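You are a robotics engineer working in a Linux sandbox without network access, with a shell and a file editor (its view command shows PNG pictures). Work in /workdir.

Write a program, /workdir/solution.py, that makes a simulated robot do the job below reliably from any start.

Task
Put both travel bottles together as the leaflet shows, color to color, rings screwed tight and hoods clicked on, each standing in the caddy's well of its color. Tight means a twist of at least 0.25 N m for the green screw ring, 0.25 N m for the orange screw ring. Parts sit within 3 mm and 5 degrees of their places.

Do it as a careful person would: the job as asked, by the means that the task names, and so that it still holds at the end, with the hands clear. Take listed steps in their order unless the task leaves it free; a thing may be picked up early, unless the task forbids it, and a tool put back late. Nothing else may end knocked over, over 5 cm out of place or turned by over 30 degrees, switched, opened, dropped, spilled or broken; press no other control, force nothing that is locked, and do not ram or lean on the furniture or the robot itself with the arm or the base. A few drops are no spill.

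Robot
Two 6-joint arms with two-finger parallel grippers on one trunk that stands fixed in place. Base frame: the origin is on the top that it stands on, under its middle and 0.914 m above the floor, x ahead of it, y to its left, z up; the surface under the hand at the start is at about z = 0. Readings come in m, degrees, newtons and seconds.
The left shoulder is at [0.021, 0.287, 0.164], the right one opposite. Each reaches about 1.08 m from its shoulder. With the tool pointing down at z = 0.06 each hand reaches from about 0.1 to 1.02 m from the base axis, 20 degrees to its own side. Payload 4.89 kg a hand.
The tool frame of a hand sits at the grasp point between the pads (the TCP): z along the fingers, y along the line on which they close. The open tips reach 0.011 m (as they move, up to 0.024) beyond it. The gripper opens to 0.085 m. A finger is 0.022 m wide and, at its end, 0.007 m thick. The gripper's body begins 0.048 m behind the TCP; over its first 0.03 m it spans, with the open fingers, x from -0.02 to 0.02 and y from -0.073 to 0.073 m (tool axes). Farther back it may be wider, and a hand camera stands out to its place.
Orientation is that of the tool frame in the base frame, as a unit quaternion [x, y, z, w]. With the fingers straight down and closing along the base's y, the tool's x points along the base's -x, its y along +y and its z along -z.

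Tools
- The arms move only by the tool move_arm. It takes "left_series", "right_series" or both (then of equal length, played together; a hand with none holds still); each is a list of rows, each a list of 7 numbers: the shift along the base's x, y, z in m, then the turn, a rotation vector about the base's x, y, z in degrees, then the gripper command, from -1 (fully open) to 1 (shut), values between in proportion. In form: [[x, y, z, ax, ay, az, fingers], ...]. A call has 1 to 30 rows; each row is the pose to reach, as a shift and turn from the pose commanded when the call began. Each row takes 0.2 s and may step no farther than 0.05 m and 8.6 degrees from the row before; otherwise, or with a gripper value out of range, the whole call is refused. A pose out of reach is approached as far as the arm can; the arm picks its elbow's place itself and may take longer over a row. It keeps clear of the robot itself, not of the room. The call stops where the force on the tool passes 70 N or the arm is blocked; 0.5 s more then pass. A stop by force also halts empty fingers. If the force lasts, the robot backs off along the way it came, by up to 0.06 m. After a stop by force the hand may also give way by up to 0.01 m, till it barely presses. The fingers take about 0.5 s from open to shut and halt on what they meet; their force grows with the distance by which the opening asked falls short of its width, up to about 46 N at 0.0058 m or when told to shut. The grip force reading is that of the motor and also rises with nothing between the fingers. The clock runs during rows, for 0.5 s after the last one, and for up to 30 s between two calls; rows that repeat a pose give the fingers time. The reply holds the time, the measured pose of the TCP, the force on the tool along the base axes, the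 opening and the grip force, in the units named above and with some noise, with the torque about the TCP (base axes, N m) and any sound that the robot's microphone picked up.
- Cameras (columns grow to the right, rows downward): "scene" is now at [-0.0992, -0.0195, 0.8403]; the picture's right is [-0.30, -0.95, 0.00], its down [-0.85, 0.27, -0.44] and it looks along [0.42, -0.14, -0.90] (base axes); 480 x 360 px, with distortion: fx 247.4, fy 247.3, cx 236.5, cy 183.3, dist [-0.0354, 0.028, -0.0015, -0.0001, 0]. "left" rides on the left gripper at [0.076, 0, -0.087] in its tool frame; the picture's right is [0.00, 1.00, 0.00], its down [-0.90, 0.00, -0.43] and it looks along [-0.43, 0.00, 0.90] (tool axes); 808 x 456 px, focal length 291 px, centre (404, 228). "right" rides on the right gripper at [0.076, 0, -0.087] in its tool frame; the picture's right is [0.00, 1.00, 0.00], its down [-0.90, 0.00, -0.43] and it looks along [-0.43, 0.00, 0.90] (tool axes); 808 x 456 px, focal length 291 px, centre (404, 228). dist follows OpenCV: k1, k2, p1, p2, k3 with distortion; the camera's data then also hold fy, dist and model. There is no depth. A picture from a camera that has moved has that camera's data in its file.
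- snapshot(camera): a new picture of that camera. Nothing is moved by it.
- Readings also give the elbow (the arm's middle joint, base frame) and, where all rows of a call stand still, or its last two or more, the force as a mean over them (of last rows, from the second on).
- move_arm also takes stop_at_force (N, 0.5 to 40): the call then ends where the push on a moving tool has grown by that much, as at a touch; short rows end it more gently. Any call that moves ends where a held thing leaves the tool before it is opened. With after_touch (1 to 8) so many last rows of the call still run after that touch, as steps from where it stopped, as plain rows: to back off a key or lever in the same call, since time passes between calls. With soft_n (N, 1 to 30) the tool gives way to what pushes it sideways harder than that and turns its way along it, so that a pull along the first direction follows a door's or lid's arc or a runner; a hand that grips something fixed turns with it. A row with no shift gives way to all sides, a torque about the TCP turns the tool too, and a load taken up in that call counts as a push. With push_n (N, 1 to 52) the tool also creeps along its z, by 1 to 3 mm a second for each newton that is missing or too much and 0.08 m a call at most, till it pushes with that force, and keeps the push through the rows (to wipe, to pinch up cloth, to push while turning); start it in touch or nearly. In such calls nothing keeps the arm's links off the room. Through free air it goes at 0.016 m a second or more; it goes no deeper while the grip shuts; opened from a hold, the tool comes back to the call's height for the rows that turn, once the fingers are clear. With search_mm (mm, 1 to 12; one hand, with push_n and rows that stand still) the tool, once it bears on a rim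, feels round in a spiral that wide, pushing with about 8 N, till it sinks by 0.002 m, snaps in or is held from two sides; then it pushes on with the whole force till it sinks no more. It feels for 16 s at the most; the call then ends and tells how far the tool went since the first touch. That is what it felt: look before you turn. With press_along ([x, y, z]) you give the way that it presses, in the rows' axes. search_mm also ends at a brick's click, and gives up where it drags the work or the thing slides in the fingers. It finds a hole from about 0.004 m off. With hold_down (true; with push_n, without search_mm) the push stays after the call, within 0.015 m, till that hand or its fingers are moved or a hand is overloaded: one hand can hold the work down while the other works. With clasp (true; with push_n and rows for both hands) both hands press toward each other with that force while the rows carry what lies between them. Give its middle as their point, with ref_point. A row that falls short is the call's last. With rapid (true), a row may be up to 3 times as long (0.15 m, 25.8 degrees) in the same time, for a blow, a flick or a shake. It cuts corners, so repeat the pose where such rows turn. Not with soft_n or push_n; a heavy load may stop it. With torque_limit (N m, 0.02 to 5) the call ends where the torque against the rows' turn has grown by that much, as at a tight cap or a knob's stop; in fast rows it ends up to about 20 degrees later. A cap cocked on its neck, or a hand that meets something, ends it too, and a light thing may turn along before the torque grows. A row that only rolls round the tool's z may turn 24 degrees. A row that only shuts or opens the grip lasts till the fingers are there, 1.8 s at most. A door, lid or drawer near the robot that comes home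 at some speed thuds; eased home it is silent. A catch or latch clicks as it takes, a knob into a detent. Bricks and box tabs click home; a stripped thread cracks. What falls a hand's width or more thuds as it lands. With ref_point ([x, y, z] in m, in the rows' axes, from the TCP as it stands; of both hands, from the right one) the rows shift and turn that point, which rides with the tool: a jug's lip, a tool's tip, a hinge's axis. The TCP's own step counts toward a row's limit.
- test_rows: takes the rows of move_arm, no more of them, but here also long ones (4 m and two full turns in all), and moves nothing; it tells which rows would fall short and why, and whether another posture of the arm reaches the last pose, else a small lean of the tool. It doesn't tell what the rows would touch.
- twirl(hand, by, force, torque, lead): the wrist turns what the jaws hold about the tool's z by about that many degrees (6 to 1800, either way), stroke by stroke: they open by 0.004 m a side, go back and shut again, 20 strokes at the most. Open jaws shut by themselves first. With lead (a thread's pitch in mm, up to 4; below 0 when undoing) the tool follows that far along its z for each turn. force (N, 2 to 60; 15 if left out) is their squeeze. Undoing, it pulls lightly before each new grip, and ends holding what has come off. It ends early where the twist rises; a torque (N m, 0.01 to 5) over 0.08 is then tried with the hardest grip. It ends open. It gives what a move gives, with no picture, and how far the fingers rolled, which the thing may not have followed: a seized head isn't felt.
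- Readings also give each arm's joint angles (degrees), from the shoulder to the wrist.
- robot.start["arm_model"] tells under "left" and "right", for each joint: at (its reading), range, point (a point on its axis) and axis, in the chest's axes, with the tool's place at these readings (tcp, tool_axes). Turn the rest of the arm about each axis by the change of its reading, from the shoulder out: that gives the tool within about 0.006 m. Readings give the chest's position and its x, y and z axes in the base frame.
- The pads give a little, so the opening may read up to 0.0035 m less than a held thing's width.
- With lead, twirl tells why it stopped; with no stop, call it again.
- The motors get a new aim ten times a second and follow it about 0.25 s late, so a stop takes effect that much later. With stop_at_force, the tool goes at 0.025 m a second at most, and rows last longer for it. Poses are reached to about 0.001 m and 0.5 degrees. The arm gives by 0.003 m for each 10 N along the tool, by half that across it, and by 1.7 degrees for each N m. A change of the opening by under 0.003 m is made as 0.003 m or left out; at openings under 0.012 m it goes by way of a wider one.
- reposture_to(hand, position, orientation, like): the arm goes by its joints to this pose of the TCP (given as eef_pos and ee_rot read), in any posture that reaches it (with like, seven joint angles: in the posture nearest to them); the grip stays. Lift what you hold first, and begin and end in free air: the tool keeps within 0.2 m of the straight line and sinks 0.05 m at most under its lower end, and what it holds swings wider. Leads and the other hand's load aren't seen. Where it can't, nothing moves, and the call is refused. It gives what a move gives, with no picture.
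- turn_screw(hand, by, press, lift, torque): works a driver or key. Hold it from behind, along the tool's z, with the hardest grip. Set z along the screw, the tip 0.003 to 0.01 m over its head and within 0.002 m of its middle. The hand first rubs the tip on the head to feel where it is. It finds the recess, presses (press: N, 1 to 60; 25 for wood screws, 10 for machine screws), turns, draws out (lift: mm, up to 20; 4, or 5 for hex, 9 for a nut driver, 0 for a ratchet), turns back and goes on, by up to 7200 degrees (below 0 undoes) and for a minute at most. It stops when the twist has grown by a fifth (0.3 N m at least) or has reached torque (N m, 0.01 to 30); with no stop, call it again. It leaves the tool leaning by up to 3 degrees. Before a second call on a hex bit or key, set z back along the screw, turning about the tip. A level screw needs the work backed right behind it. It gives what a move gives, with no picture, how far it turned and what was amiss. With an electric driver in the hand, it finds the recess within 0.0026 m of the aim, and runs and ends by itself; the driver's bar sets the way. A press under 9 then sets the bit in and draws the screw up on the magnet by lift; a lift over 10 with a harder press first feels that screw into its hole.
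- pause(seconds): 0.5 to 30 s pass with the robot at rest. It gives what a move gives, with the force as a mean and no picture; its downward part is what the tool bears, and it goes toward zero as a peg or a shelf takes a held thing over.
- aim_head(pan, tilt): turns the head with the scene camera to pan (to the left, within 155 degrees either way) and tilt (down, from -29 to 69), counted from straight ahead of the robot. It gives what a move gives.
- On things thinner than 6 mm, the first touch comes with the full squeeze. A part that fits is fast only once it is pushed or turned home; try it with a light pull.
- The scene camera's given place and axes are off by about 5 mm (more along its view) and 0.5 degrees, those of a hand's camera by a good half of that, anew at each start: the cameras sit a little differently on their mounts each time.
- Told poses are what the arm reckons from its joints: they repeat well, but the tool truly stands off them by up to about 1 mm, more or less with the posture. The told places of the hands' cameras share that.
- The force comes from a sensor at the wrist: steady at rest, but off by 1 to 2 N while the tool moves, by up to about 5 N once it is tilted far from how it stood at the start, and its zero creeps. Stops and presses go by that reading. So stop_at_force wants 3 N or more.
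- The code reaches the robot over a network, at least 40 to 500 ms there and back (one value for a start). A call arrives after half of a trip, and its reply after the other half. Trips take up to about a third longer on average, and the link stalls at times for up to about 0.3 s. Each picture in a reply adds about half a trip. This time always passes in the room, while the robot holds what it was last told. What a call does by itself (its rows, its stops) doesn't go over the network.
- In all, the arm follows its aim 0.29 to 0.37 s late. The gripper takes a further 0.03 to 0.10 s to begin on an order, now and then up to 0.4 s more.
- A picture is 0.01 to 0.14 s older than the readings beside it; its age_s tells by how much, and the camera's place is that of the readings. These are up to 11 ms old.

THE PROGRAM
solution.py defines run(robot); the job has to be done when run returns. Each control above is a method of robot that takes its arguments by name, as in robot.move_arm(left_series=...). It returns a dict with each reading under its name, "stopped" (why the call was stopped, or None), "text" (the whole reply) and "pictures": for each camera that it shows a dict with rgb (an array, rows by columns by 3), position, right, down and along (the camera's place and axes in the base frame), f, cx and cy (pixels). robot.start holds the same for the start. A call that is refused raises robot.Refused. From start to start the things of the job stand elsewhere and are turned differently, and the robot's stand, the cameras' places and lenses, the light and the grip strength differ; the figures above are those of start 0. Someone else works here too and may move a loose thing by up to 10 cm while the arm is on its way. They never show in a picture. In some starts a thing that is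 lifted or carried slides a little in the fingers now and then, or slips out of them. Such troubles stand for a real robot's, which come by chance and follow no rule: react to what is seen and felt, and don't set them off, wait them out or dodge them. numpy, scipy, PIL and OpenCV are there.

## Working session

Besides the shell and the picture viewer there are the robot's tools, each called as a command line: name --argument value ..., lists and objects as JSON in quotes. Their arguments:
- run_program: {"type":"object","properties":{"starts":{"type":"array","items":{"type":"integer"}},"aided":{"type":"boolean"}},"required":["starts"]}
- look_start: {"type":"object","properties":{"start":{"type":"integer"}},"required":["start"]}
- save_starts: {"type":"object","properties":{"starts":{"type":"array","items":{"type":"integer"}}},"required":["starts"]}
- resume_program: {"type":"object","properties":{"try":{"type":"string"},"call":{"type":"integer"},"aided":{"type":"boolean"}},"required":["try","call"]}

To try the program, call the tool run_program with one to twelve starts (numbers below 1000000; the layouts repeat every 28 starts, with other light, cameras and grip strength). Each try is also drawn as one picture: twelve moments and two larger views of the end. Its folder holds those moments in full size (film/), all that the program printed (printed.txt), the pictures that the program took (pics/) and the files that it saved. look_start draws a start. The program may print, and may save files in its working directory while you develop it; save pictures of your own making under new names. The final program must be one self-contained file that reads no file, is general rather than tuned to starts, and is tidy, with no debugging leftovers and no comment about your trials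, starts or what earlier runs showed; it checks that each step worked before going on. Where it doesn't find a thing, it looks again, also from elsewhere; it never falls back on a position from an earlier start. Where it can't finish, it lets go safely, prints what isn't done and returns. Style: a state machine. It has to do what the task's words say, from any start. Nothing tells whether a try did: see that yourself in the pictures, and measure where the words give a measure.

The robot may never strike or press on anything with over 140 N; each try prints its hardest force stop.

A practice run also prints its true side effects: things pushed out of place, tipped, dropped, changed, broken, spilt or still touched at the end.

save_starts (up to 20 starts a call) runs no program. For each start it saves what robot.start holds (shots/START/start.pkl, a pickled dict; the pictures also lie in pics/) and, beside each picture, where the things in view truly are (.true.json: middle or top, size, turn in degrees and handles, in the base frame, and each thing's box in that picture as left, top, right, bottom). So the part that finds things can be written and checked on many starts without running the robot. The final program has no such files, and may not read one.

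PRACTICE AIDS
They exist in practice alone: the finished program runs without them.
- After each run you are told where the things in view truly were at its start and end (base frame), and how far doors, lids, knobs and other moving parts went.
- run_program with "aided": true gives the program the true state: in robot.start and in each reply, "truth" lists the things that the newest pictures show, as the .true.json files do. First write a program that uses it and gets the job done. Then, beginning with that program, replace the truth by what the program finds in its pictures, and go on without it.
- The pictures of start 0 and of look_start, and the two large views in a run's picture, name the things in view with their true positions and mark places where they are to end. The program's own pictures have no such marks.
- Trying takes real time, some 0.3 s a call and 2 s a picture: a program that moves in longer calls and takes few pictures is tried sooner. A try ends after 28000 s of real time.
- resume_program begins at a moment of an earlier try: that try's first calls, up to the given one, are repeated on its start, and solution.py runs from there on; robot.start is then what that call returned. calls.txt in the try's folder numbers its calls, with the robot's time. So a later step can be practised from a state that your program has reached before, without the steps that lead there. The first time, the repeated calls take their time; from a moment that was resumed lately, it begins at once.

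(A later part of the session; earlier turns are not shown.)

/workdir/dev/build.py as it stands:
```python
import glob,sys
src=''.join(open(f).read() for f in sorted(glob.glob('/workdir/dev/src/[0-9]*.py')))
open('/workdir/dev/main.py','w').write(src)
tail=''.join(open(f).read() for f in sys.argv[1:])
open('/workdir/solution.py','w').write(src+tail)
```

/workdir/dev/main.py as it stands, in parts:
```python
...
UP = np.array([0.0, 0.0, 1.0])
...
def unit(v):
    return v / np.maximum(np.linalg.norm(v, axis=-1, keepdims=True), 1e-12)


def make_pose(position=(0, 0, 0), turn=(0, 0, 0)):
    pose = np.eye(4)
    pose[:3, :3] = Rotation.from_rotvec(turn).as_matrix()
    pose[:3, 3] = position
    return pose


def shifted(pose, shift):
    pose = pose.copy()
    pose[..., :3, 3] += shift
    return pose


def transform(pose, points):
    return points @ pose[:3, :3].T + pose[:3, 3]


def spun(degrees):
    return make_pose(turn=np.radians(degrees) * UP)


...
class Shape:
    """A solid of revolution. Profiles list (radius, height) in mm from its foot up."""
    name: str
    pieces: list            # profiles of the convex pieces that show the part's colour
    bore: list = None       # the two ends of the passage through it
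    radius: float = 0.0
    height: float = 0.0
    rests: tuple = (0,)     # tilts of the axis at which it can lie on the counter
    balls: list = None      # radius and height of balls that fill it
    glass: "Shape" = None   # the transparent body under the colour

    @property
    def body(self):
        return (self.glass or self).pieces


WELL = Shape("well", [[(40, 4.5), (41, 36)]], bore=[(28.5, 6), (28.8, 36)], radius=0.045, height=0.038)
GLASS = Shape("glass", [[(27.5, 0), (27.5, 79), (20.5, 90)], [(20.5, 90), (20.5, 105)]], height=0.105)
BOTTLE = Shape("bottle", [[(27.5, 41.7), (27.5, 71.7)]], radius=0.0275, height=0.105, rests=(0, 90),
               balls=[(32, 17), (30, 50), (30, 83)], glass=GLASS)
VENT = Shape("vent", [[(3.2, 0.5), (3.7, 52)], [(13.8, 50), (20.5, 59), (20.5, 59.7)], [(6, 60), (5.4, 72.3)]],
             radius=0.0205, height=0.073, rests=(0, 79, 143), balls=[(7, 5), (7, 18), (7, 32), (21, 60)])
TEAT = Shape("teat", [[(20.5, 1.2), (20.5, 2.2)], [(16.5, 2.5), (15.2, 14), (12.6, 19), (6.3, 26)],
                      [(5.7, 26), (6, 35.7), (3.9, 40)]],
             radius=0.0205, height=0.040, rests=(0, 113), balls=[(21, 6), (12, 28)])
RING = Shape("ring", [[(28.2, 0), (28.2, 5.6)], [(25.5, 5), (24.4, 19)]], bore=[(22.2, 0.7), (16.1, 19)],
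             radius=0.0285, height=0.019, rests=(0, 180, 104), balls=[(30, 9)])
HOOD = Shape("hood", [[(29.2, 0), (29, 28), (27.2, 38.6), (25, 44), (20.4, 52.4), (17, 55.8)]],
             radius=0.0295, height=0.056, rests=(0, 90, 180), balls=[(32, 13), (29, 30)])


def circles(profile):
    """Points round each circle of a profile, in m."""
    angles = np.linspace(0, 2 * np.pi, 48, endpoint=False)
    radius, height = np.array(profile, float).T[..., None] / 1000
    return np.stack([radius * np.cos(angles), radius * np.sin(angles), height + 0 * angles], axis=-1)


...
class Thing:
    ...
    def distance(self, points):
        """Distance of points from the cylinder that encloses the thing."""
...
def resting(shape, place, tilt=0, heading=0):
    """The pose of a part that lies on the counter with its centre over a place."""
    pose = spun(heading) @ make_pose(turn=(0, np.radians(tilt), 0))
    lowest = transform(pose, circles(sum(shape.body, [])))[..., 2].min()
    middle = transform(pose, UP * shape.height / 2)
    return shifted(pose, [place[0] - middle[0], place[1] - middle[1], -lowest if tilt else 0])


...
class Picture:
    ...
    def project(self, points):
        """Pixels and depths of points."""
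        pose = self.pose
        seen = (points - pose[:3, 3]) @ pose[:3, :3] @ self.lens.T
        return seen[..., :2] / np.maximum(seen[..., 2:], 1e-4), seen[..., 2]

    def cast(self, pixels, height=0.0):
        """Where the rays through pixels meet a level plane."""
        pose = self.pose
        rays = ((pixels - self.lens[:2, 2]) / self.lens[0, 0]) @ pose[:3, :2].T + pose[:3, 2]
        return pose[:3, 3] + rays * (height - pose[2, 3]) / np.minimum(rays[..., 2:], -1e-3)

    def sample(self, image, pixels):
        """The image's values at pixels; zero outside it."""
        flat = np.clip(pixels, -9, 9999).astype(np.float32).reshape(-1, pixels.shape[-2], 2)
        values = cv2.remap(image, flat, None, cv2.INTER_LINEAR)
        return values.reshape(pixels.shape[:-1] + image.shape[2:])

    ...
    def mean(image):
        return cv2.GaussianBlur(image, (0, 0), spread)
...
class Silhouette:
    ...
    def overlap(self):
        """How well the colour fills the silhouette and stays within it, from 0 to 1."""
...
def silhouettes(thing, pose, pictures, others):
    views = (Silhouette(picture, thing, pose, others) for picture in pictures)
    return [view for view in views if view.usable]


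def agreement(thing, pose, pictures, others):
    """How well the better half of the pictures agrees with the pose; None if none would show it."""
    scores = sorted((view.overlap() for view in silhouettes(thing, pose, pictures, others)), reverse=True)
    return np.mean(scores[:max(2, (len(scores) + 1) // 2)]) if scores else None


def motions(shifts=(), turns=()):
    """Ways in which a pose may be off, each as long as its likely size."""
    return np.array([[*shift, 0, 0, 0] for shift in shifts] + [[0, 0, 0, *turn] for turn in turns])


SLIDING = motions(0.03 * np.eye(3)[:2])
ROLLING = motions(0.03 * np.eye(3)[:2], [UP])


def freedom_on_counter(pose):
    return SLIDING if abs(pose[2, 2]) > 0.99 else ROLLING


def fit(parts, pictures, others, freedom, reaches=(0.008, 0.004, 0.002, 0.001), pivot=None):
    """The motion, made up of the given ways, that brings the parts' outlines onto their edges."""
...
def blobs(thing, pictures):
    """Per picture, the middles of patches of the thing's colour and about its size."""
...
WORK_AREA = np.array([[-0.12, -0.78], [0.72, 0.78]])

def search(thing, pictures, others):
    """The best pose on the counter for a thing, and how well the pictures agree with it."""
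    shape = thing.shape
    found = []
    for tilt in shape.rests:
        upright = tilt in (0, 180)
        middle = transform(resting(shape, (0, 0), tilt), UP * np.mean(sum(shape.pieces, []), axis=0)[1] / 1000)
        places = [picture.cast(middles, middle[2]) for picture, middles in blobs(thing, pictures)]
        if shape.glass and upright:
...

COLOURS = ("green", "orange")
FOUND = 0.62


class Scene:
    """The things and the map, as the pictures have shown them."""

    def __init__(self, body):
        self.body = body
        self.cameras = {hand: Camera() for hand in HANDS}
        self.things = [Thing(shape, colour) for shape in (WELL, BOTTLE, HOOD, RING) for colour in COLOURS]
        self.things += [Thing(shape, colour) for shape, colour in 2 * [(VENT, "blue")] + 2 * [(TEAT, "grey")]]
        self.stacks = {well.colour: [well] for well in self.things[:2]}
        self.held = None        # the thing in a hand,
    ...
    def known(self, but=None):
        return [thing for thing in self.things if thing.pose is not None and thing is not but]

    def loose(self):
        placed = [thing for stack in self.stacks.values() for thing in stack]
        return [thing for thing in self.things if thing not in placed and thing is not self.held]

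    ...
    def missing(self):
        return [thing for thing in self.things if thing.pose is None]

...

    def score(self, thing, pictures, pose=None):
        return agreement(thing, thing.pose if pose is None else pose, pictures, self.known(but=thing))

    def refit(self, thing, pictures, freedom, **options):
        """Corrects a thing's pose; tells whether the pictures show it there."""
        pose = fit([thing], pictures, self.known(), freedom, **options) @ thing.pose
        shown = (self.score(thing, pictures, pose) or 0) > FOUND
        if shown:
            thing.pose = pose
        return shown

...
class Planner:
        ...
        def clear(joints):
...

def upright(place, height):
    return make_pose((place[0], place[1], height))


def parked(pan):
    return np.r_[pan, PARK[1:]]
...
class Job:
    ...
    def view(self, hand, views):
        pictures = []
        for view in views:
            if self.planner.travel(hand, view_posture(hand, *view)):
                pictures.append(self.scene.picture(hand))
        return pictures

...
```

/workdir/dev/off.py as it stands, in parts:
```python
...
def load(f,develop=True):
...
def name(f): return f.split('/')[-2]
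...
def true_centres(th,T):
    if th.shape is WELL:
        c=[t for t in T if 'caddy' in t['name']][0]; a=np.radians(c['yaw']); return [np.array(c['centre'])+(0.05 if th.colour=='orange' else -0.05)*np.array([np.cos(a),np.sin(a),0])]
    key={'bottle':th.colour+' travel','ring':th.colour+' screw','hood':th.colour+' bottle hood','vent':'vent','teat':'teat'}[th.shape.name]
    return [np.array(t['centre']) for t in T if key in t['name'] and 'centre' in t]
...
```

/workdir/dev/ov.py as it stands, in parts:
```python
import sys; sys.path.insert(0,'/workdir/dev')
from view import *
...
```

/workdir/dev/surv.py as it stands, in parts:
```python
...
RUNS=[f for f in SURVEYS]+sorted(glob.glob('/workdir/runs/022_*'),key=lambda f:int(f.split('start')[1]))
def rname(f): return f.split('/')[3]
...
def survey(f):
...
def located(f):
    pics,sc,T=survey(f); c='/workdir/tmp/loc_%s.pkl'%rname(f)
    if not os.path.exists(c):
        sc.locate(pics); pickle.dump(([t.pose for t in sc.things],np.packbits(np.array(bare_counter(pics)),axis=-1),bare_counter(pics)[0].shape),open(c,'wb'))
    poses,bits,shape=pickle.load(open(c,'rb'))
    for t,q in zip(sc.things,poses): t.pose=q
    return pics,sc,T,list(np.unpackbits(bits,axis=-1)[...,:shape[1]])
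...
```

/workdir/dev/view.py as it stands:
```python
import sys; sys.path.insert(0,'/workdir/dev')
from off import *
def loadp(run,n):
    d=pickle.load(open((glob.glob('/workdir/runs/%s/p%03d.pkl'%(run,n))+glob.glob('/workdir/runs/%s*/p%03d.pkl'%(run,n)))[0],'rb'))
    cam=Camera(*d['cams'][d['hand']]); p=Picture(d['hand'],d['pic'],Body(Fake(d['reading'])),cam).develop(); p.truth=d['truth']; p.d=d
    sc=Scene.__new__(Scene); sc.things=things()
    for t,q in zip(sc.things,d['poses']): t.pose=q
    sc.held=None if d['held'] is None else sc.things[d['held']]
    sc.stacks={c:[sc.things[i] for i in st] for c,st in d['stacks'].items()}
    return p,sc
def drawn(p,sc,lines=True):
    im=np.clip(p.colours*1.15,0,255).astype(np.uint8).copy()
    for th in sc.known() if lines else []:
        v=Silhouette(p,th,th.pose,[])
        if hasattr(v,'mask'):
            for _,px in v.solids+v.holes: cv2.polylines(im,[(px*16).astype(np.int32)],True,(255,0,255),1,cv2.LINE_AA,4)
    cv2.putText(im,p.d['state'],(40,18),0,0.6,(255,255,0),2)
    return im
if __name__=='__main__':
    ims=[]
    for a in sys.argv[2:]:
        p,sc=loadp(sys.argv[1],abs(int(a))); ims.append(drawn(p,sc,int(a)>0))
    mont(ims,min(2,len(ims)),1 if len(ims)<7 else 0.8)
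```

```bash
cd /workdir && cat > tmp/t30.py <<'E'
import sys; sys.path.insert(0,'/workdir/dev')
from surv import *
# cross scores: every shape searched at every same-coloured thing's place
for f in RUNS[int(sys.argv[1])::int(sys.argv[2])]:
    pics,sc,T=survey(f)
    for t in sc.things:
        cs=true_centres(t,T); k=[u for u in sc.things if u.shape is t.shape and u.colour==t.colour].index(t)
        t.pose=resting(t.shape,cs[min(k,len(cs)-1)])
    out=[]
    for c in COLOURS:
        grp=[t for t in sc.things if t.colour==c]
        for t in grp[1:]:
            row=[]
            for u in grp[1:]:
                others=[o for o in sc.things if o is not u and o is not t]
                best=(0,0,0)
                for tilt in t.shape.rests:
                    gs=[(agreement(t,resting(t.shape,u.centre,tilt,h),pics,others) or 0,h) for h in ([0] if tilt in(0,180) else range(0,360,60))]
                    pose=resting(t.shape,u.centre,tilt,max(gs)[1]); pose=fit([Thing(t.shape,c,pose)],pics,others,freedom_on_counter(pose))@pose
                    s=agreement(t,pose,pics,others) or 0
                    g=agreement(Thing(GLASS,'grey'),pose,pics,others) if t.shape is BOTTLE else 0
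                    if u is t and tilt==0: best=(s,tilt,g); break
                    best=max(best,(s,tilt,g or 0))
                row.append('%s%.2f@%d%s'%('*' if u is t else '',best[0],best[1],'g%.2f'%best[2] if t.shape is BOTTLE else ''))
            out.append(t.shape.name[0]+':'+' '.join(row))
    print(rname(f)[4:],' | '.join(out),flush=True)
E
(timeout 560 python3 tmp/t30.py 0 4 > tmp/a.txt 2>&1 & timeout 560 python3 tmp/t30.py 2 4 > tmp/b.txt 2>&1; wait; cat tmp/a.txt tmp/b.txt)
```

```text
start0 b:*0.91@0g0.54 0.82@90g0.00 0.48@90g0.08 | h:0.33@90 *0.98@0 0.53@0 | r:0.47@104 0.76@0 *0.94@0 | b:*0.97@0g0.48 0.82@90g0.07 0.48@90g0.07 | h:0.38@90 *0.99@0 0.65@0 | r:0.48@104 0.68@180 *0.96@0
start5 b:*0.90@0g0.79 0.85@90g0.11 0.65@90g0.05 | h:0.29@180 *0.96@0 0.67@0 | r:0.43@104 0.75@104 *0.94@0 | b:*0.97@0g0.64 0.83@90g0.11 0.57@90g0.01 | h:0.39@90 *0.99@0 0.70@0 | r:0.47@104 0.69@104 *0.94@0
start11 b:*0.89@0g0.73 0.82@90g0.18 0.45@90g0.08 | h:0.35@90 *0.97@0 0.53@0 | r:0.43@104 0.72@104 *0.94@0 | b:*0.96@0g0.62 0.85@90g0.10 0.51@90g0.13 | h:0.34@90 *0.99@0 0.59@0 | r:0.43@104 0.68@0 *0.96@0
start26 b:*0.93@0g0.73 0.88@90g0.08 0.54@90g0.01 | h:0.29@180 *0.98@0 0.60@0 | r:0.42@104 0.76@0 *0.97@0 | b:*0.99@0g0.50 0.84@90g0.09 0.45@90g0.17 | h:0.39@90 *1.00@0 0.57@0 | r:0.52@104 0.72@104 *0.95@0
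start3 b:*0.92@0g0.67 0.85@90g0.08 0.44@90g0.11 | h:0.34@90 *0.97@0 0.58@0 | r:0.43@104 0.71@104 *0.94@0 | b:*0.97@0g0.52 0.90@90g0.12 0.45@90g0.22 | h:0.37@90 *0.99@0 0.59@0 | r:0.43@104 0.66@104 *0.94@0
start7 b:*0.85@0g0.66 0.86@90g0.11 0.64@90g0.02 | h:0.28@90 *0.96@0 0.77@0 | r:0.40@104 0.70@180 *0.94@0 | b:*0.94@0g0.61 0.86@90g0.09 0.50@90g0.18 | h:0.36@90 *0.99@0 0.57@0 | r:0.43@104 0.68@104 *0.92@0
start19 b:*0.89@0g0.70 0.83@90g0.06 0.44@90g0.15 | h:0.31@90 *0.96@0 0.51@0 | r:0.39@104 0.72@0 *0.92@0 | b:*0.96@0g0.56 0.80@90g0.07 0.55@90g0.07 | h:0.32@90 *0.98@0 0.67@0 | r:0.43@104 0.69@104 *0.96@0
start3 b:*0.93@0g0.67 0.87@90g0.08 0.42@90g0.16 | h:0.33@180 *0.97@0 0.58@0 | r:0.43@104 0.73@104 *0.94@0 | b:*0.96@0g0.52 0.86@90g0.05 0.46@90g0.19 | h:0.33@90 *0.99@0 0.59@0 | r:0.41@104 0.69@104 *0.95@0
start7 b:*0.83@0g0.67 0.86@90g0.13 0.71@90g0.02 | h:0.24@0 *0.96@0 0.77@0 | r:0.34@104 0.69@180 *0.96@0 | b:*0.93@0g0.61 0.87@90g0.07 0.51@90g0.14 | h:0.33@90 *0.99@0 0.57@0 | r:0.44@104 0.69@104 *0.93@0
start21 b:*0.76@0g0.68 0.91@90g0.00 0.45@90g0.13 | h:0.21@0 *0.95@0 0.61@0 | r:0.33@104 0.75@104 *0.93@0 | b:*0.95@0g0.47 0.84@90g0.09 0.63@90g0.00 | h:0.41@90 *0.99@0 0.67@0 | r:0.52@104 0.69@104 *0.95@0
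start1 b:*0.90@0g0.67 0.83@90g0.01 0.52@90g0.04 | h:0.32@180 *0.98@0 0.63@0 | r:0.44@104 0.74@0 *0.94@0 | b:*0.97@0g0.44 0.80@90g0.10 0.52@90g0.10 | h:0.36@180 *0.98@0 0.62@0 | r:0.47@104 0.71@104 *0.94@0
start5 b:*0.91@0g0.77 0.85@90g0.08 0.67@90g0.04 | h:0.33@90 *0.96@0 0.65@0 | r:0.45@104 0.70@104 *0.94@0 | b:*0.95@0g0.64 0.84@90g0.10 0.55@90g0.04 | h:0.38@90 *0.99@0 0.69@0 | r:0.44@104 0.69@104 *0.95@0
start10 b:*0.85@0g0.69 0.89@90g0.09 0.51@90g0.13 | h:0.26@180 *0.96@0 0.54@0 | r:0.36@104 0.69@104 *0.95@0 | b:*0.93@0g0.64 0.84@90g0.06 0.58@90g0.07 | h:0.33@180 *0.99@0 0.74@0 | r:0.41@104 0.71@104 *0.94@0
```

```bash
cd /workdir && cat tmp/t28.py; ls tmp/*.py | tr '\n' ' '; grep -c . runs/022_*/log.txt; grep -H "^SEARCH" runs/022_*/log.txt
```

```text
"""Scores and errors of close-up fits, against the truth (less each hand's offset in that picture's start)."""
import sys; sys.path.insert(0,'/workdir/dev'); sys.path.insert(0,'/workdir/tmp')
from view import *
from collect import truth_of
import collections
R=collections.defaultdict(list); rng=np.random.default_rng(0)
for run in sorted(glob.glob('/workdir/runs/%s*'%sys.argv[1])):
    run=run.split('/')[-1]; N=len(glob.glob('/workdir/runs/%s/p*.pkl'%run))
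    for n in range(19,N+1):
        p,sc=loadp(run,n); st=p.d['state']
        if st in('search','survey','recover'): continue
        for th in sc.known():
            r=truth_of(p,th)
            if r is not None and np.linalg.norm(r[0]-th.centre)<0.009: th.pose=shifted(th.pose,r[0]-th.centre)
        tool=p.tool; x,y,z=tool[:3,:3].T; loc=lambda v:1000*v@tool[:3,:3]; known=sc.known(); tag='%s:%d'%(run[9:],n)
        def rec(key,th,m,extra=0):
            pose=m@th.pose; R[key].append((tag,agreement(th,pose,[p],known) or -1,loc(transform(m,th.centre)-th.centre),degrees_between(pose[:3,2],th.pose[:3,2])))
        if sc.held:
            th=sc.held; rec(('held',th.shape.name),th,fit([th],[p],known,motions([0.003*x,0.001*y,0.003*z],[0.06*y,0.005*x]),pivot=tool[:3,3]+0.01*z))
        tip=tool[:3,3]+z*(0.08 if st in('approach','verify') else 0)
        if st in('approach','grasp','verify') and not sc.held:
            loose=[t for t in sc.loose() if t.pose is not None]
            th=min(loose,key=lambda t:np.linalg.norm(t.centre-(tip if st!='verify' else tool[:3,3]-0.08*UP)))
            r=truth_of(p,th)
            if r is not None and np.linalg.norm(r[0]-th.centre)<0.002: rec((st,th.shape.name),th,fit([th],[p],known,freedom_on_counter(th.pose),**(dict(reaches=(0.004,0.002,0.001)) if st=='verify' else {})))
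        if st in('seat','verify','screw','press'):
            stack=min(sc.stacks.values(),key=lambda s:np.linalg.norm((s[0].centre-tool[:3,3])[:2]))
            parts=[t for t in stack if t.shape is not TEAT and not(t.shape is VENT and t is not stack[-1]) and not (t.shape is RING and t is not stack[-1])]
            m=fit(parts,[p],known,SLIDING); V=[v for t in parts for v in silhouettes(t,m@t.pose,[p],known)]
            w=[v.shown/v.zoom**2 for v in V]
            R['stack '+st,stack[-1].shape.name].append((tag,np.average([v.overlap() for v in V],weights=w) if V else -1,1000*(p.tool[:3,:3].T@m[:3,3]),0))
for k in sorted(R):
    v=R[k]; s=np.array([a[1] for a in v]); e=np.array([a[2] for a in v]); t=np.array([a[3] for a in v]); o=np.argsort(s); w=np.argmax(np.linalg.norm(e,axis=1))
    print('%-14s %-7s n%2d score %s (%s %s) mean %s sd %s max %.1f (%s) tilt %.1f max %.1f'%(*k,len(v),np.percentile(s,[0,10,50]).round(2),v[o[0]][0],v[o[1]][0],e.mean(0).round(1),e.std(0).round(1),np.linalg.norm(e[w]),v[w][0],t.mean(),t.max()))
tmp/collect.py tmp/reg.py tmp/t1.py tmp/t10.py tmp/t11.py tmp/t12.py tmp/t13.py tmp/t14.py tmp/t15.py tmp/t16.py tmp/t2.py tmp/t20.py tmp/t21.py tmp/t22.py tmp/t23.py tmp/t24.py tmp/t25.py tmp/t26.py tmp/t27.py tmp/t28.py tmp/t3.py tmp/t30.py tmp/t4.py tmp/t5.py tmp/t6.py tmp/t7.py tmp/t8.py tmp/t9.py runs/022_start0/log.txt:263
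runs/022_start1/log.txt:131
runs/022_start10/log.txt:447
runs/022_start12/log.txt:441
runs/022_start19/log.txt:480
runs/022_start2/log.txt:206
runs/022_start3/log.txt:466
runs/022_start4/log.txt:446
runs/022_start5/log.txt:449
runs/022_start6/log.txt:468
runs/022_start7/log.txt:462
runs/022_start9/log.txt:230
runs/022_start1/log.txt:SEARCH #53 real 174
runs/022_start1/log.txt:SEARCH #77 real 233
runs/022_start19/log.txt:SEARCH #293 real 1000
runs/022_start3/log.txt:SEARCH #42 real 151
runs/022_start6/log.txt:SEARCH #162 real 457
runs/022_start9/log.txt:SEARCH #141 real 415
```

```bash
cd /workdir && python3 - <<'E'
p='dev/src/15_parts.py'; s=open(p).read()
s=s.replace('''    rests: tuple = (0,)     # tilts''','''    seat: float = 0.0       # height of its foot over the counter once it is put in its place
    rests: tuple = (0,)     # tilts''')
s=s.replace("radius=0.0275, height=0.105, rests=(0, 90),\n               balls","radius=0.0275, height=0.105, seat=0.006,\n               rests=(0, 90), balls")
s=s.replace("radius=0.0205, height=0.073, rests=(0, 79, 143), balls","radius=0.0205, height=0.073, seat=0.053, rests=(0, 79, 143),\n             balls")
s=s.replace("height=0.040, rests","height=0.040, seat=0.113, rests").replace("height=0.019, rests=(0, 180, 104)","height=0.019, seat=0.104, rests=(0, 104, 180)").replace("height=0.056, rests","height=0.056, seat=0.104, rests")
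s=s.replace('''balls=[(32, 13), (29, 30)])
''','''balls=[(32, 13), (29, 30)])
LEAFLET = (BOTTLE, VENT, TEAT, RING, HOOD)
COLOURS = ("green", "orange")
''')
s+='''def upright(place, height):
    return make_pose((place[0], place[1], height))


'''
open(p,'w').write(s)

p='dev/src/30_find.py'; s=open(p).read()
s=s.replace('''ROLLING = motions(0.03 * np.eye(3)[:2], [UP])
''','''ROLLING = motions(0.03 * np.eye(3)[:2], [UP])
TUMBLING = motions(0.01 * np.eye(3), 0.3 * np.eye(3))
''')
a=s.index('def search(')
s=s[:a]+'''def guesses(thing, tilt, pictures, others):
    """Rough poses of a thing in one of its rests, wherever several pictures show its colour."""
    shape, standing = thing.shape, tilt in (0, 180)
    middle = transform(resting(shape, (0, 0), tilt), UP * np.mean(sum(shape.pieces, []), axis=0)[1] / 1000)
    places = [picture.cast(middles, middle[2]) for picture, middles in blobs(thing, pictures)]
    if shape.glass and standing:
        # Only the near side of the band shows.
        places = [spots + 0.02 * unit((spots - picture.pose[:3, 3]) * [1, 1, 0])
                  for spots, picture in zip(places, pictures)]
    places = np.vstack(places)
    places = places[np.all((places[:, :2] > WORK_AREA[0]) & (places[:, :2] < WORK_AREA[1]), axis=1)]
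    for other in others:
        # The caddy's plate round the wells is as pale as a teat.
        places = places[other.distance(places) > (0.02 if (shape, other.shape) == (TEAT, WELL) else 0.004)]
    while len(places):
        close = np.linalg.norm(places[:, None] - places, axis=2) < 0.012
        group = close[close.sum(1).argmax()]
        if group.sum() < min(2, len(pictures) / 4):
            return
        for heading in [0] if standing else range(0, 360, 30):
            yield resting(shape, places[group].mean(0) - transform(spun(heading), middle), tilt, heading)
        places = places[~group]


def search(thing, pictures, others, hunches=None):
    """How well the best pose for a thing is borne out, and that pose.

    The thing is sought at rest on the counter. With hunches, it may also lean or lie near one of them.
    """
    def rated(pose):
        score = agreement(thing, pose, pictures, others) or 0
        if thing.shape.glass:
            score = 0.5 * score + 0.7 * (agreement(Thing(thing.shape.glass, "grey"), pose, pictures, others) or 0)
        return score, pose

    def refined(pose, freedom):
        return rated(fit([Thing(thing.shape, thing.colour, pose)], pictures, others, freedom) @ pose)

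    def best(rated_poses, count):
        return sorted(rated_poses, key=lambda pair: -pair[0])[:count]

    found = [(0.0, None)]
    for tilt in thing.shape.rests:
        for score, pose in best(map(rated, guesses(thing, tilt, pictures, others)), 4):
            if score > 0.2:
                score, pose = refined(pose, freedom_on_counter(pose))
                found.append((score - 0.02 * (tilt != 0), pose))
        if best(found, 1)[0][0] > 0.9 and 180 not in thing.shape.rests:
            break
    if hunches is not None and best(found, 1)[0][0] < 0.8:
        for pose in hunches + [pose for score, pose in best(found, 4) if score > 0.35]:
            score, pose = refined(refined(pose, TUMBLING)[1], TUMBLING)
            found.append((score - 0.08, pose))
    return best(found, 1)[0]


'''
open(p,'w').write(s)

p='dev/src/35_scene.py'; s=open(p).read()
s=s.replace('''COLOURS = ("green", "orange")
FOUND = 0.62
''','''# Agreement with the pictures that leaves no doubt, that counts as a find, and that confirms a known thing.
SURE, FOUND, SEEN = 0.85, 0.62, 0.45
''')
a=s.index('    def score(self')
s=s[:a]+'''    def refit(self, thing, pictures, freedom, least=SEEN, **options):
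        """Corrects a thing's pose; tells whether the pictures show it there, None if they cannot."""
        pose = fit([thing], pictures, self.known(), freedom, **options) @ thing.pose
        score = agreement(thing, pose, pictures, self.known())
        if score is None:
            return None
        if score > least:
            thing.pose = pose
        return bool(score > least)

    def align(self, stack, pictures):
        """Corrects where a stack stands; tells whether the pictures show it there, None if they cannot."""
        marks = stack[:2] + [part for part in stack[2:][-1:] if part.shape is not TEAT]
        motion = fit(marks, pictures, self.known(), SLIDING)
        views = [view for part in marks for view in silhouettes(part, motion @ part.pose, pictures, self.known())]
        if not views:
            return None
        score = np.average([view.overlap() for view in views], weights=[view.shown / view.zoom ** 2 for view in views])
        if score > SEEN:
            for part in stack:
                part.pose = motion @ part.pose
        return bool(score > SEEN)

    def sits(self, thing, base, pictures):
        """Whether the pictures show a thing squarely on the part under it."""
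        thing.pose = upright(base.centre, thing.pose[2, 3])
        if thing.shape is TEAT:
            # Pale on pale shows badly, but a teat in its place hides the vent's blue disc.
            disc = transform(base.pose, circles([(17, 59.7)]))
            blue = [np.mean(picture.sample(picture.tones["blue"], picture.project(disc)[0]) > 0.5)
                    for picture in pictures]
            return max(blue) < 0.3 and (agreement(thing, thing.pose, pictures, self.known()) or 0) > 0.3
        motion = fit([thing], pictures, self.known(), SLIDING)
        score = agreement(thing, motion @ thing.pose, pictures, self.known()) or 0
        return score > SEEN and np.linalg.norm(motion[:3, 3]) < 0.003

    def locate(self, pictures, thorough):
        """Finds what is missing or no longer where it was; doubtful finds count only when `thorough`."""
        for stack in self.stacks.values():
            well = stack[0]
            if well.pose is None or self.align(stack, pictures) is False:
                score, pose = search(well, pictures, [other for other in self.known() if other not in stack])
                well.pose = pose if score > FOUND else None
            if well.pose is None:
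                return
            for part in stack[1:]:
                part.pose = upright(well.centre, part.pose[2, 3])
            while stack[-1].shape in (VENT, TEAT) and not self.sits(stack[-1], stack[-2], pictures):
                stack.pop().pose = None
        for thing in self.loose():
            if thing.pose is not None and self.refit(thing, pictures, freedom_on_counter(thing.pose), FOUND) is False:
                thing.pose = None
        for thing in self.missing():
            score, pose = search(thing, pictures, self.known())
            thing.pose = pose if score > SURE else None
        for thing in self.missing() if thorough else []:
            stacks = [stack for stack in self.stacks.values() if due(thing, stack)]
            places = [upright(stack[0].centre, thing.shape.seat) for stack in stacks]
            score, pose = search(thing, pictures, self.known(), places)
            for stack, thing.pose in zip(stacks, places):
                if self.sits(thing, stack[-1], pictures):
                    stack.append(thing)
                    break
            else:
                thing.pose = pose if score > FOUND else None


'''
s=s.replace('''class Scene:
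''','''def due(thing, stack):
    """Whether a thing is the next to go on a stack."""
    return (LEAFLET[len(stack) - 1:][:1] == (thing.shape,)
            and (thing.colour == stack[0].colour or thing.colour not in COLOURS))


class Scene:
''')
open(p,'w').write(s)
E
python3 dev/build.py dev/tail_log.py; sed -i 's/sc.locate(pics);/sc.locate(pics,True);/' dev/surv.py; cat > tmp/t31.py <<'E'
import sys; sys.path.insert(0,'/workdir/dev')
from surv import *
import main
log=[]; _s=main.search
def spy(th,*a):
    r=_s(th,*a); log.append('%s%.2f'%(th.shape.name[0],r[0])+('H' if len(a)>2 else '')); return r
main.search=spy
for f in RUNS[int(sys.argv[1])::2]:
    t0=time.time(); log.clear(); pics,sc,T,bare=located(f)
    e=[np.linalg.norm(err(t,T)) if t.pose is not None else np.nan for t in sc.things]
    print(rname(f),'maxerr %.1f'%np.max(e),' '.join(log),[len(s) for s in sc.stacks.values()],'%.0fs'%(time.time()-t0),flush=True)
E
rm -f tmp/loc_*.pkl; (timeout 570 python3 tmp/t31.py 0 > tmp/a.txt 2>&1 & timeout 570 python3 tmp/t31.py 1 > tmp/b.txt 2>&1; wait; cat tmp/a.txt tmp/b.txt)
```

```text
017_start0 maxerr 1.0 w0.95 w0.95 b0.84 b0.83 h0.98 h0.99 r0.94 r0.96 v0.97 v0.97 t0.99 t0.94 b0.84H b0.83H [1, 1] 16s
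018_start3 maxerr 1.8 w0.95 w0.92 b0.94 b0.85 h0.97 h0.99 r0.94 r0.95 v0.98 v0.98 t0.98 t0.96 b0.85H [1, 1] 12s
018_start5 maxerr 1.8 w0.97 w0.94 b1.00 b0.93 h0.96 h0.99 r0.94 r0.94 v0.99 v0.98 t0.95 t0.94 [1, 1] 7s
018_start7 maxerr 1.6 w0.97 w0.94 b0.88 b0.89 h0.96 h0.99 r0.96 r0.93 v0.98 v0.97 t0.97 t0.95 [1, 1] 9s
018_start11 maxerr 1.0 w0.96 w0.93 b0.95 b0.91 h0.97 h0.99 r0.94 r0.96 v0.99 v0.98 t0.99 t0.99 [1, 1] 7s
018_start21 maxerr 1.6 w0.96 w0.88 b0.86 b0.80 h0.95 h0.99 r0.93 r0.95 v0.98 v0.96 t0.95 t0.94 b0.80H [1, 1] 9s
018_start26 maxerr 2.0 w0.97 w0.95 b0.98 b0.85 h0.98 h1.00 r0.97 r0.95 v0.99 v0.99 t1.00 t0.99 b0.85H [1, 1] 9s
022_start1 maxerr 1.6 w0.91 w0.91 b0.92 b0.79 h0.98 h0.98 r0.94 r0.94 v0.98 v0.97 t0.97 t0.97 b0.79H [1, 1] 12s
022_start3 maxerr 1.9 w0.94 w0.91 b0.93 b0.85 h0.97 h0.99 r0.94 r0.94 v0.98 v0.98 t0.97 t0.94 b0.85H [1, 1] 16s
022_start5 maxerr 1.9 w0.97 w0.93 b0.99 b0.92 h0.96 h0.99 r0.94 r0.95 v0.99 v0.97 t0.95 t0.95 [1, 1] 9s
022_start7 maxerr 1.6 w0.97 w0.94 b0.88 b0.89 h0.96 h0.99 r0.94 r0.92 v0.97 v0.96 t0.96 t0.95 [1, 1] 11s
022_start10 maxerr 1.6 w0.95 w0.95 b0.90 b0.90 h0.96 h0.99 r0.95 r0.94 v0.99 v0.98 t0.96 t0.95 [1, 1] 10s
022_start19 maxerr 1.9 w0.95 w0.92 b0.93 b0.87 h0.96 h0.98 r0.92 r0.96 v0.96 v0.92 t0.98 t0.98 [1, 1] 10s
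018_start1 maxerr 1.3 w0.93 w0.92 b0.91 b0.80 h0.98 h0.99 r0.94 r0.95 v0.98 v0.98 t0.97 t0.97 b0.80H [1, 1] 10s
018_start4 maxerr 2.1 w0.96 w0.94 b1.03 b0.88 h0.97 h0.99 r0.94 r0.95 v0.99 v0.99 t0.96 t0.83 t0.83H [1, 1] 9s
018_start6 maxerr 1.1 w0.97 w0.94 b0.96 b0.88 h0.98 h1.00 r0.96 r0.95 v0.98 v0.98 t0.99 t0.96 [1, 1] 8s
018_start8 maxerr 1.3 w0.95 w0.91 b0.83 b0.81 h0.95 h0.99 r0.93 r0.94 v0.98 v0.96 t0.95 t0.91 b0.83H b0.81H [1, 1] 14s
018_start19 maxerr 1.9 w0.96 w0.91 b0.94 b0.86 h0.96 h0.98 r0.92 r0.95 v0.97 v0.92 t0.98 t0.98 [1, 1] 8s
018_start25 maxerr 1.4 w0.96 w0.86 b0.88 b0.83 h0.96 h0.99 r0.91 r0.92 v0.97 v0.96 t0.97 t0.97 b0.83H [1, 1] 10s
022_start0 maxerr 0.8 w0.96 w0.94 b0.85 b0.83 h0.97 h0.99 r0.93 r0.95 v0.96 v0.95 t0.99 t0.95 b0.83H [1, 1] 17s
022_start2 maxerr 1.3 w0.90 w0.91 b0.93 b0.90 h0.97 h0.99 r0.94 r0.96 v0.98 v0.98 t0.99 t0.99 [1, 1] 11s
022_start4 maxerr 1.9 w0.95 w0.93 b1.02 b0.87 h0.97 h0.99 r0.94 r0.94 v0.99 v0.98 t0.96 t0.78 t0.78H [1, 1] 12s
022_start6 maxerr 1.1 w0.97 w0.93 b0.94 b0.88 h0.98 h1.00 r0.96 r0.95 v0.98 v0.97 t0.99 t0.98 [1, 1] 9s
022_start9 maxerr 1.6 w0.98 w0.90 b0.91 b0.87 h0.97 h1.00 r0.96 r0.95 v0.99 v0.98 t0.98 t0.96 [1, 1] 11s
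022_start12 maxerr 1.3 w0.97 w0.95 b0.90 b0.97 h0.99 h1.00 r0.97 r0.97 v0.99 v0.98 t0.97 t0.97 [1, 1] 9s
```

```bash
cd /workdir && sed -i 's/score = 0.5 \* score + 0.7 \* (agreement/score = 0.55 * score + 0.75 * (agreement/' dev/src/30_find.py && python3 dev/build.py dev/tail_log.py && cat > tmp/t32.py <<'E'
import sys; sys.path.insert(0,'/workdir/dev')
from surv import *
import main
log=[]; _s=main.search
def spy(th,*a):
    r=_s(th,*a); log.append('%s%.2f'%(th.shape.name[0],r[0])+('H' if len(a)>2 else '')); return r
main.search=spy
def searches(run):
    N=len(glob.glob('/workdir/runs/%s/p*.pkl'%run)); out=[]; cur=[]
    for n in range(1,N+1):
        st=pickle.load(open('/workdir/runs/%s/p%03d.pkl'%(run,n),'rb'))['state']
        if st=='search': cur.append(n)
        elif cur: out.append(cur); cur=[]
    return out+([cur] if cur else [])
if __name__=='__main__':
  for run in sys.argv[1:]:
    for ns in searches(run):
        pics=[loadp(run,n)[0] for n in ns]; T=[t for p in pics for t in p.truth or [] if 'centre' in t]
        for mode in ('plain','wells','top'):
            sc=loadp(run,ns[0])[1]; log.clear(); t0=time.time(); miss=sc.missing()
            if mode=='wells':
                for s in sc.stacks.values():
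                    for t in s: t.pose=shifted(t.pose,[0.05,0.06,0])
            if mode=='top':
                for s in sc.stacks.values():
                    if len(s)>1: s.pop().pose=None
            sc.locate(pics,True)
            print(run,ns[0],len(ns),mode,' '.join(log),[len(s) for s in sc.stacks.values()],'err',np.round([np.linalg.norm(err(t,T)) if t.pose is not None else np.nan for t in sc.things],0),[(str(t),round(t.tilt),round(np.degrees(np.arctan2(t.pose[1,2],t.pose[0,2])))) for t in miss if t.pose is not None],'%.0fs'%(time.time()-t0),flush=True)
E
python3 tmp/t32.py 022_start1 022_start19 022_start3 022_start6 022_start9
```

```text
022_start1 23 8 plain b1.07 [1, 1] err [1. 0. 1. 1. 1. 1. 1. 1. 1. 1. 0. 0.] [('green bottle', 90, -131)] 1s
022_start1 23 8 wells w0.25 [1, 1] err [nan 78. nan  2.  2.  1.  1.  1.  1.  1.  1.  1.] [] 0s
022_start1 23 8 top b1.07 [1, 1] err [1. 0. 1. 1. 1. 1. 1. 1. 1. 1. 0. 0.] [('green bottle', 90, -131)] 1s
022_start1 32 8 plain b0.98 [1, 1] err [1. 1. 1. 1. 1. 1. 1. 1. 1. 1. 1. 1.] [('green bottle', 90, -131)] 1s
022_start1 32 8 wells w0.37 [1, 1] err [nan 78. nan 25.  2.  1.  1.  1.  1.  1.  1.  0.] [] 0s
022_start1 32 8 top b0.98 [1, 1] err [1. 1. 1. 1. 1. 1. 1. 1. 1. 1. 1. 1.] [('green bottle', 90, -131)] 1s
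022_start19 72 8 plain h0.95 [6, 5] err [2. 2. 2. 2. 2. 1. 2. 2. 3. 3. 2. 3.] [('orange hood', 0, 0)] 1s
022_start19 72 8 wells w0.63 w0.67 h0.95 [6, 5] err [1. 2. 1. 2. 1. 1. 1. 2. 1. 3. 1. 3.] [('orange hood', 0, 0)] 1s
022_start19 72 8 top h0.28 h0.95 r0.46 h0.87H r0.86H [6, 5] err [2. 2. 1. 2. 1. 1. 1. 6. 2. 3. 2. 3.] [('orange hood', 0, 0)] 3s
022_start3 20 8 plain b1.05 [1, 1] err [1. 2. 2. 2. 2. 2. 1. 1. 2. 2. 2. 1.] [('green bottle', 0, 0)] 1s
022_start3 20 8 wells w0.95 w0.83 b1.05 [1, 1] err [1. 2. 2. 2. 2. 2. 1. 1. 2. 2. 2. 1.] [('green bottle', 0, 0)] 1s
022_start3 20 8 top b1.05 [1, 1] err [1. 2. 2. 2. 2. 2. 1. 1. 2. 2. 2. 1.] [('green bottle', 0, 0)] 1s
022_start6 52 8 plain r0.96 [4, 4] err [0. 1. 1. 1. 1. 0. 1. 1. 1. 1. 1. 1.] [('green ring', 0, 0)] 1s
022_start6 52 8 wells w0.79 w0.00 [4, 4] err [ 0. nan  1. 78.  1.  0. nan  1. 78.  1. 78.  0.] [] 0s
022_start6 52 8 top w0.00 [2, 3] err [ 0. nan  1.  1.  1.  0. nan  1.  1. nan nan nan] [] 0s
022_start9 45 8 plain t0.00 t0.03H [4, 3] err [ 1.  1.  1.  1.  0.  0.  1.  2.  1.  2.  1. nan] [] 1s
022_start9 45 8 wells w0.00 [4, 3] err [nan 78. 78. 78.  1.  1.  1.  2. 78. 29. 78. nan] [] 0s
022_start9 45 8 top v0.00 v0.00 t0.00 t0.00 v0.88H v0.00H t0.04H t0.04H [2, 3] err [ 1.  1.  1.  1.  0.  0.  1.  2.  2. nan nan nan] [] 1s
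```

```bash
cd /workdir && python3 dev/view.py 022_start9 45 46 47 48 49 50 51 52; grep -B14 -A3 "^SEARCH" runs/022_start9/log.txt | cut -c1-200
```

```text
CHOOSE #135 real 399
APPROACH #135 real 401
   grey teat 560.2 -182.5 20.0 tilt 0 left lean 15 park -18.0 cost 1.5
   #136 t272 l n9 [304.1 -160.9 -114.1]  -> 540.0 -170.4 107.3 F 0.0 0.6 -0.8 Tz 0.02 w 60.1 g 0 q6 11
   pic 44 #137
   fit grey teat dof 2 ok score 0.97 -> 0.97 moved 0.3 -0.2 0.0 tilt 0.0 ERR -0.5 -1.6 0.0 tilt 0 yaw 88.0
GRASP #137 real 406
   #138 t273 l n1 [0.8 1.4 0.0]  -> 541.1 -169.5 107.6 F -0.3 0.9 -0.9 Tz 0.01 w 60.1 g 0 q6 11
   #139 t278 l n17 [17.9 -10.3 -77.3] {'stop_at_force': 6.0} -> 553.2 -189.3 79.2 F 0.0 1.0 -0.9 Tz -0.02 w 60.1 g 0 q6 11 stopped in row 14 (left hand): the arm was blocked (forearm on something outs
TROUBLE the hand met something on its way to the grey teat
RECOVER #139 real 412
   #140 t279 l n2 [0.0 0.0 0.0]  -> 553.1 -189.4 79.3 F 0.0 1.5 -0.8 Tz -0.04 w 76.0 g 0 q6 11
   #141 t281 l n3 [-12.3 20.0 28.2]  -> 540.9 -169.5 107.3 F 0.0 0.4 -0.9 Tz 0.01 w 76.4 g 0 q6 11
CHOOSE #141 real 415
SEARCH #141 real 415
   #142 t283 l n6 [-0.1 -0.3 230.7]  -> 540.1 -169.6 338.7 F -0.5 0.9 -0.8 Tz -0.02 w 76.4 g 0 q6 11
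   #143 t287 l n16 [-70.9 643.5 37.1]  -> 469.5 474.3 375.9 F -0.6 -2.1 0.7 Tz -0.14 w 76.0 g 0 q6 -15
   #145 t291 l n9 [160.1 -310.1 -18.1]  -> 629.8 163.4 357.2 F -0.1 -1.1 0.9 Tz -0.06 w 76.0 g 0 q6 8
```

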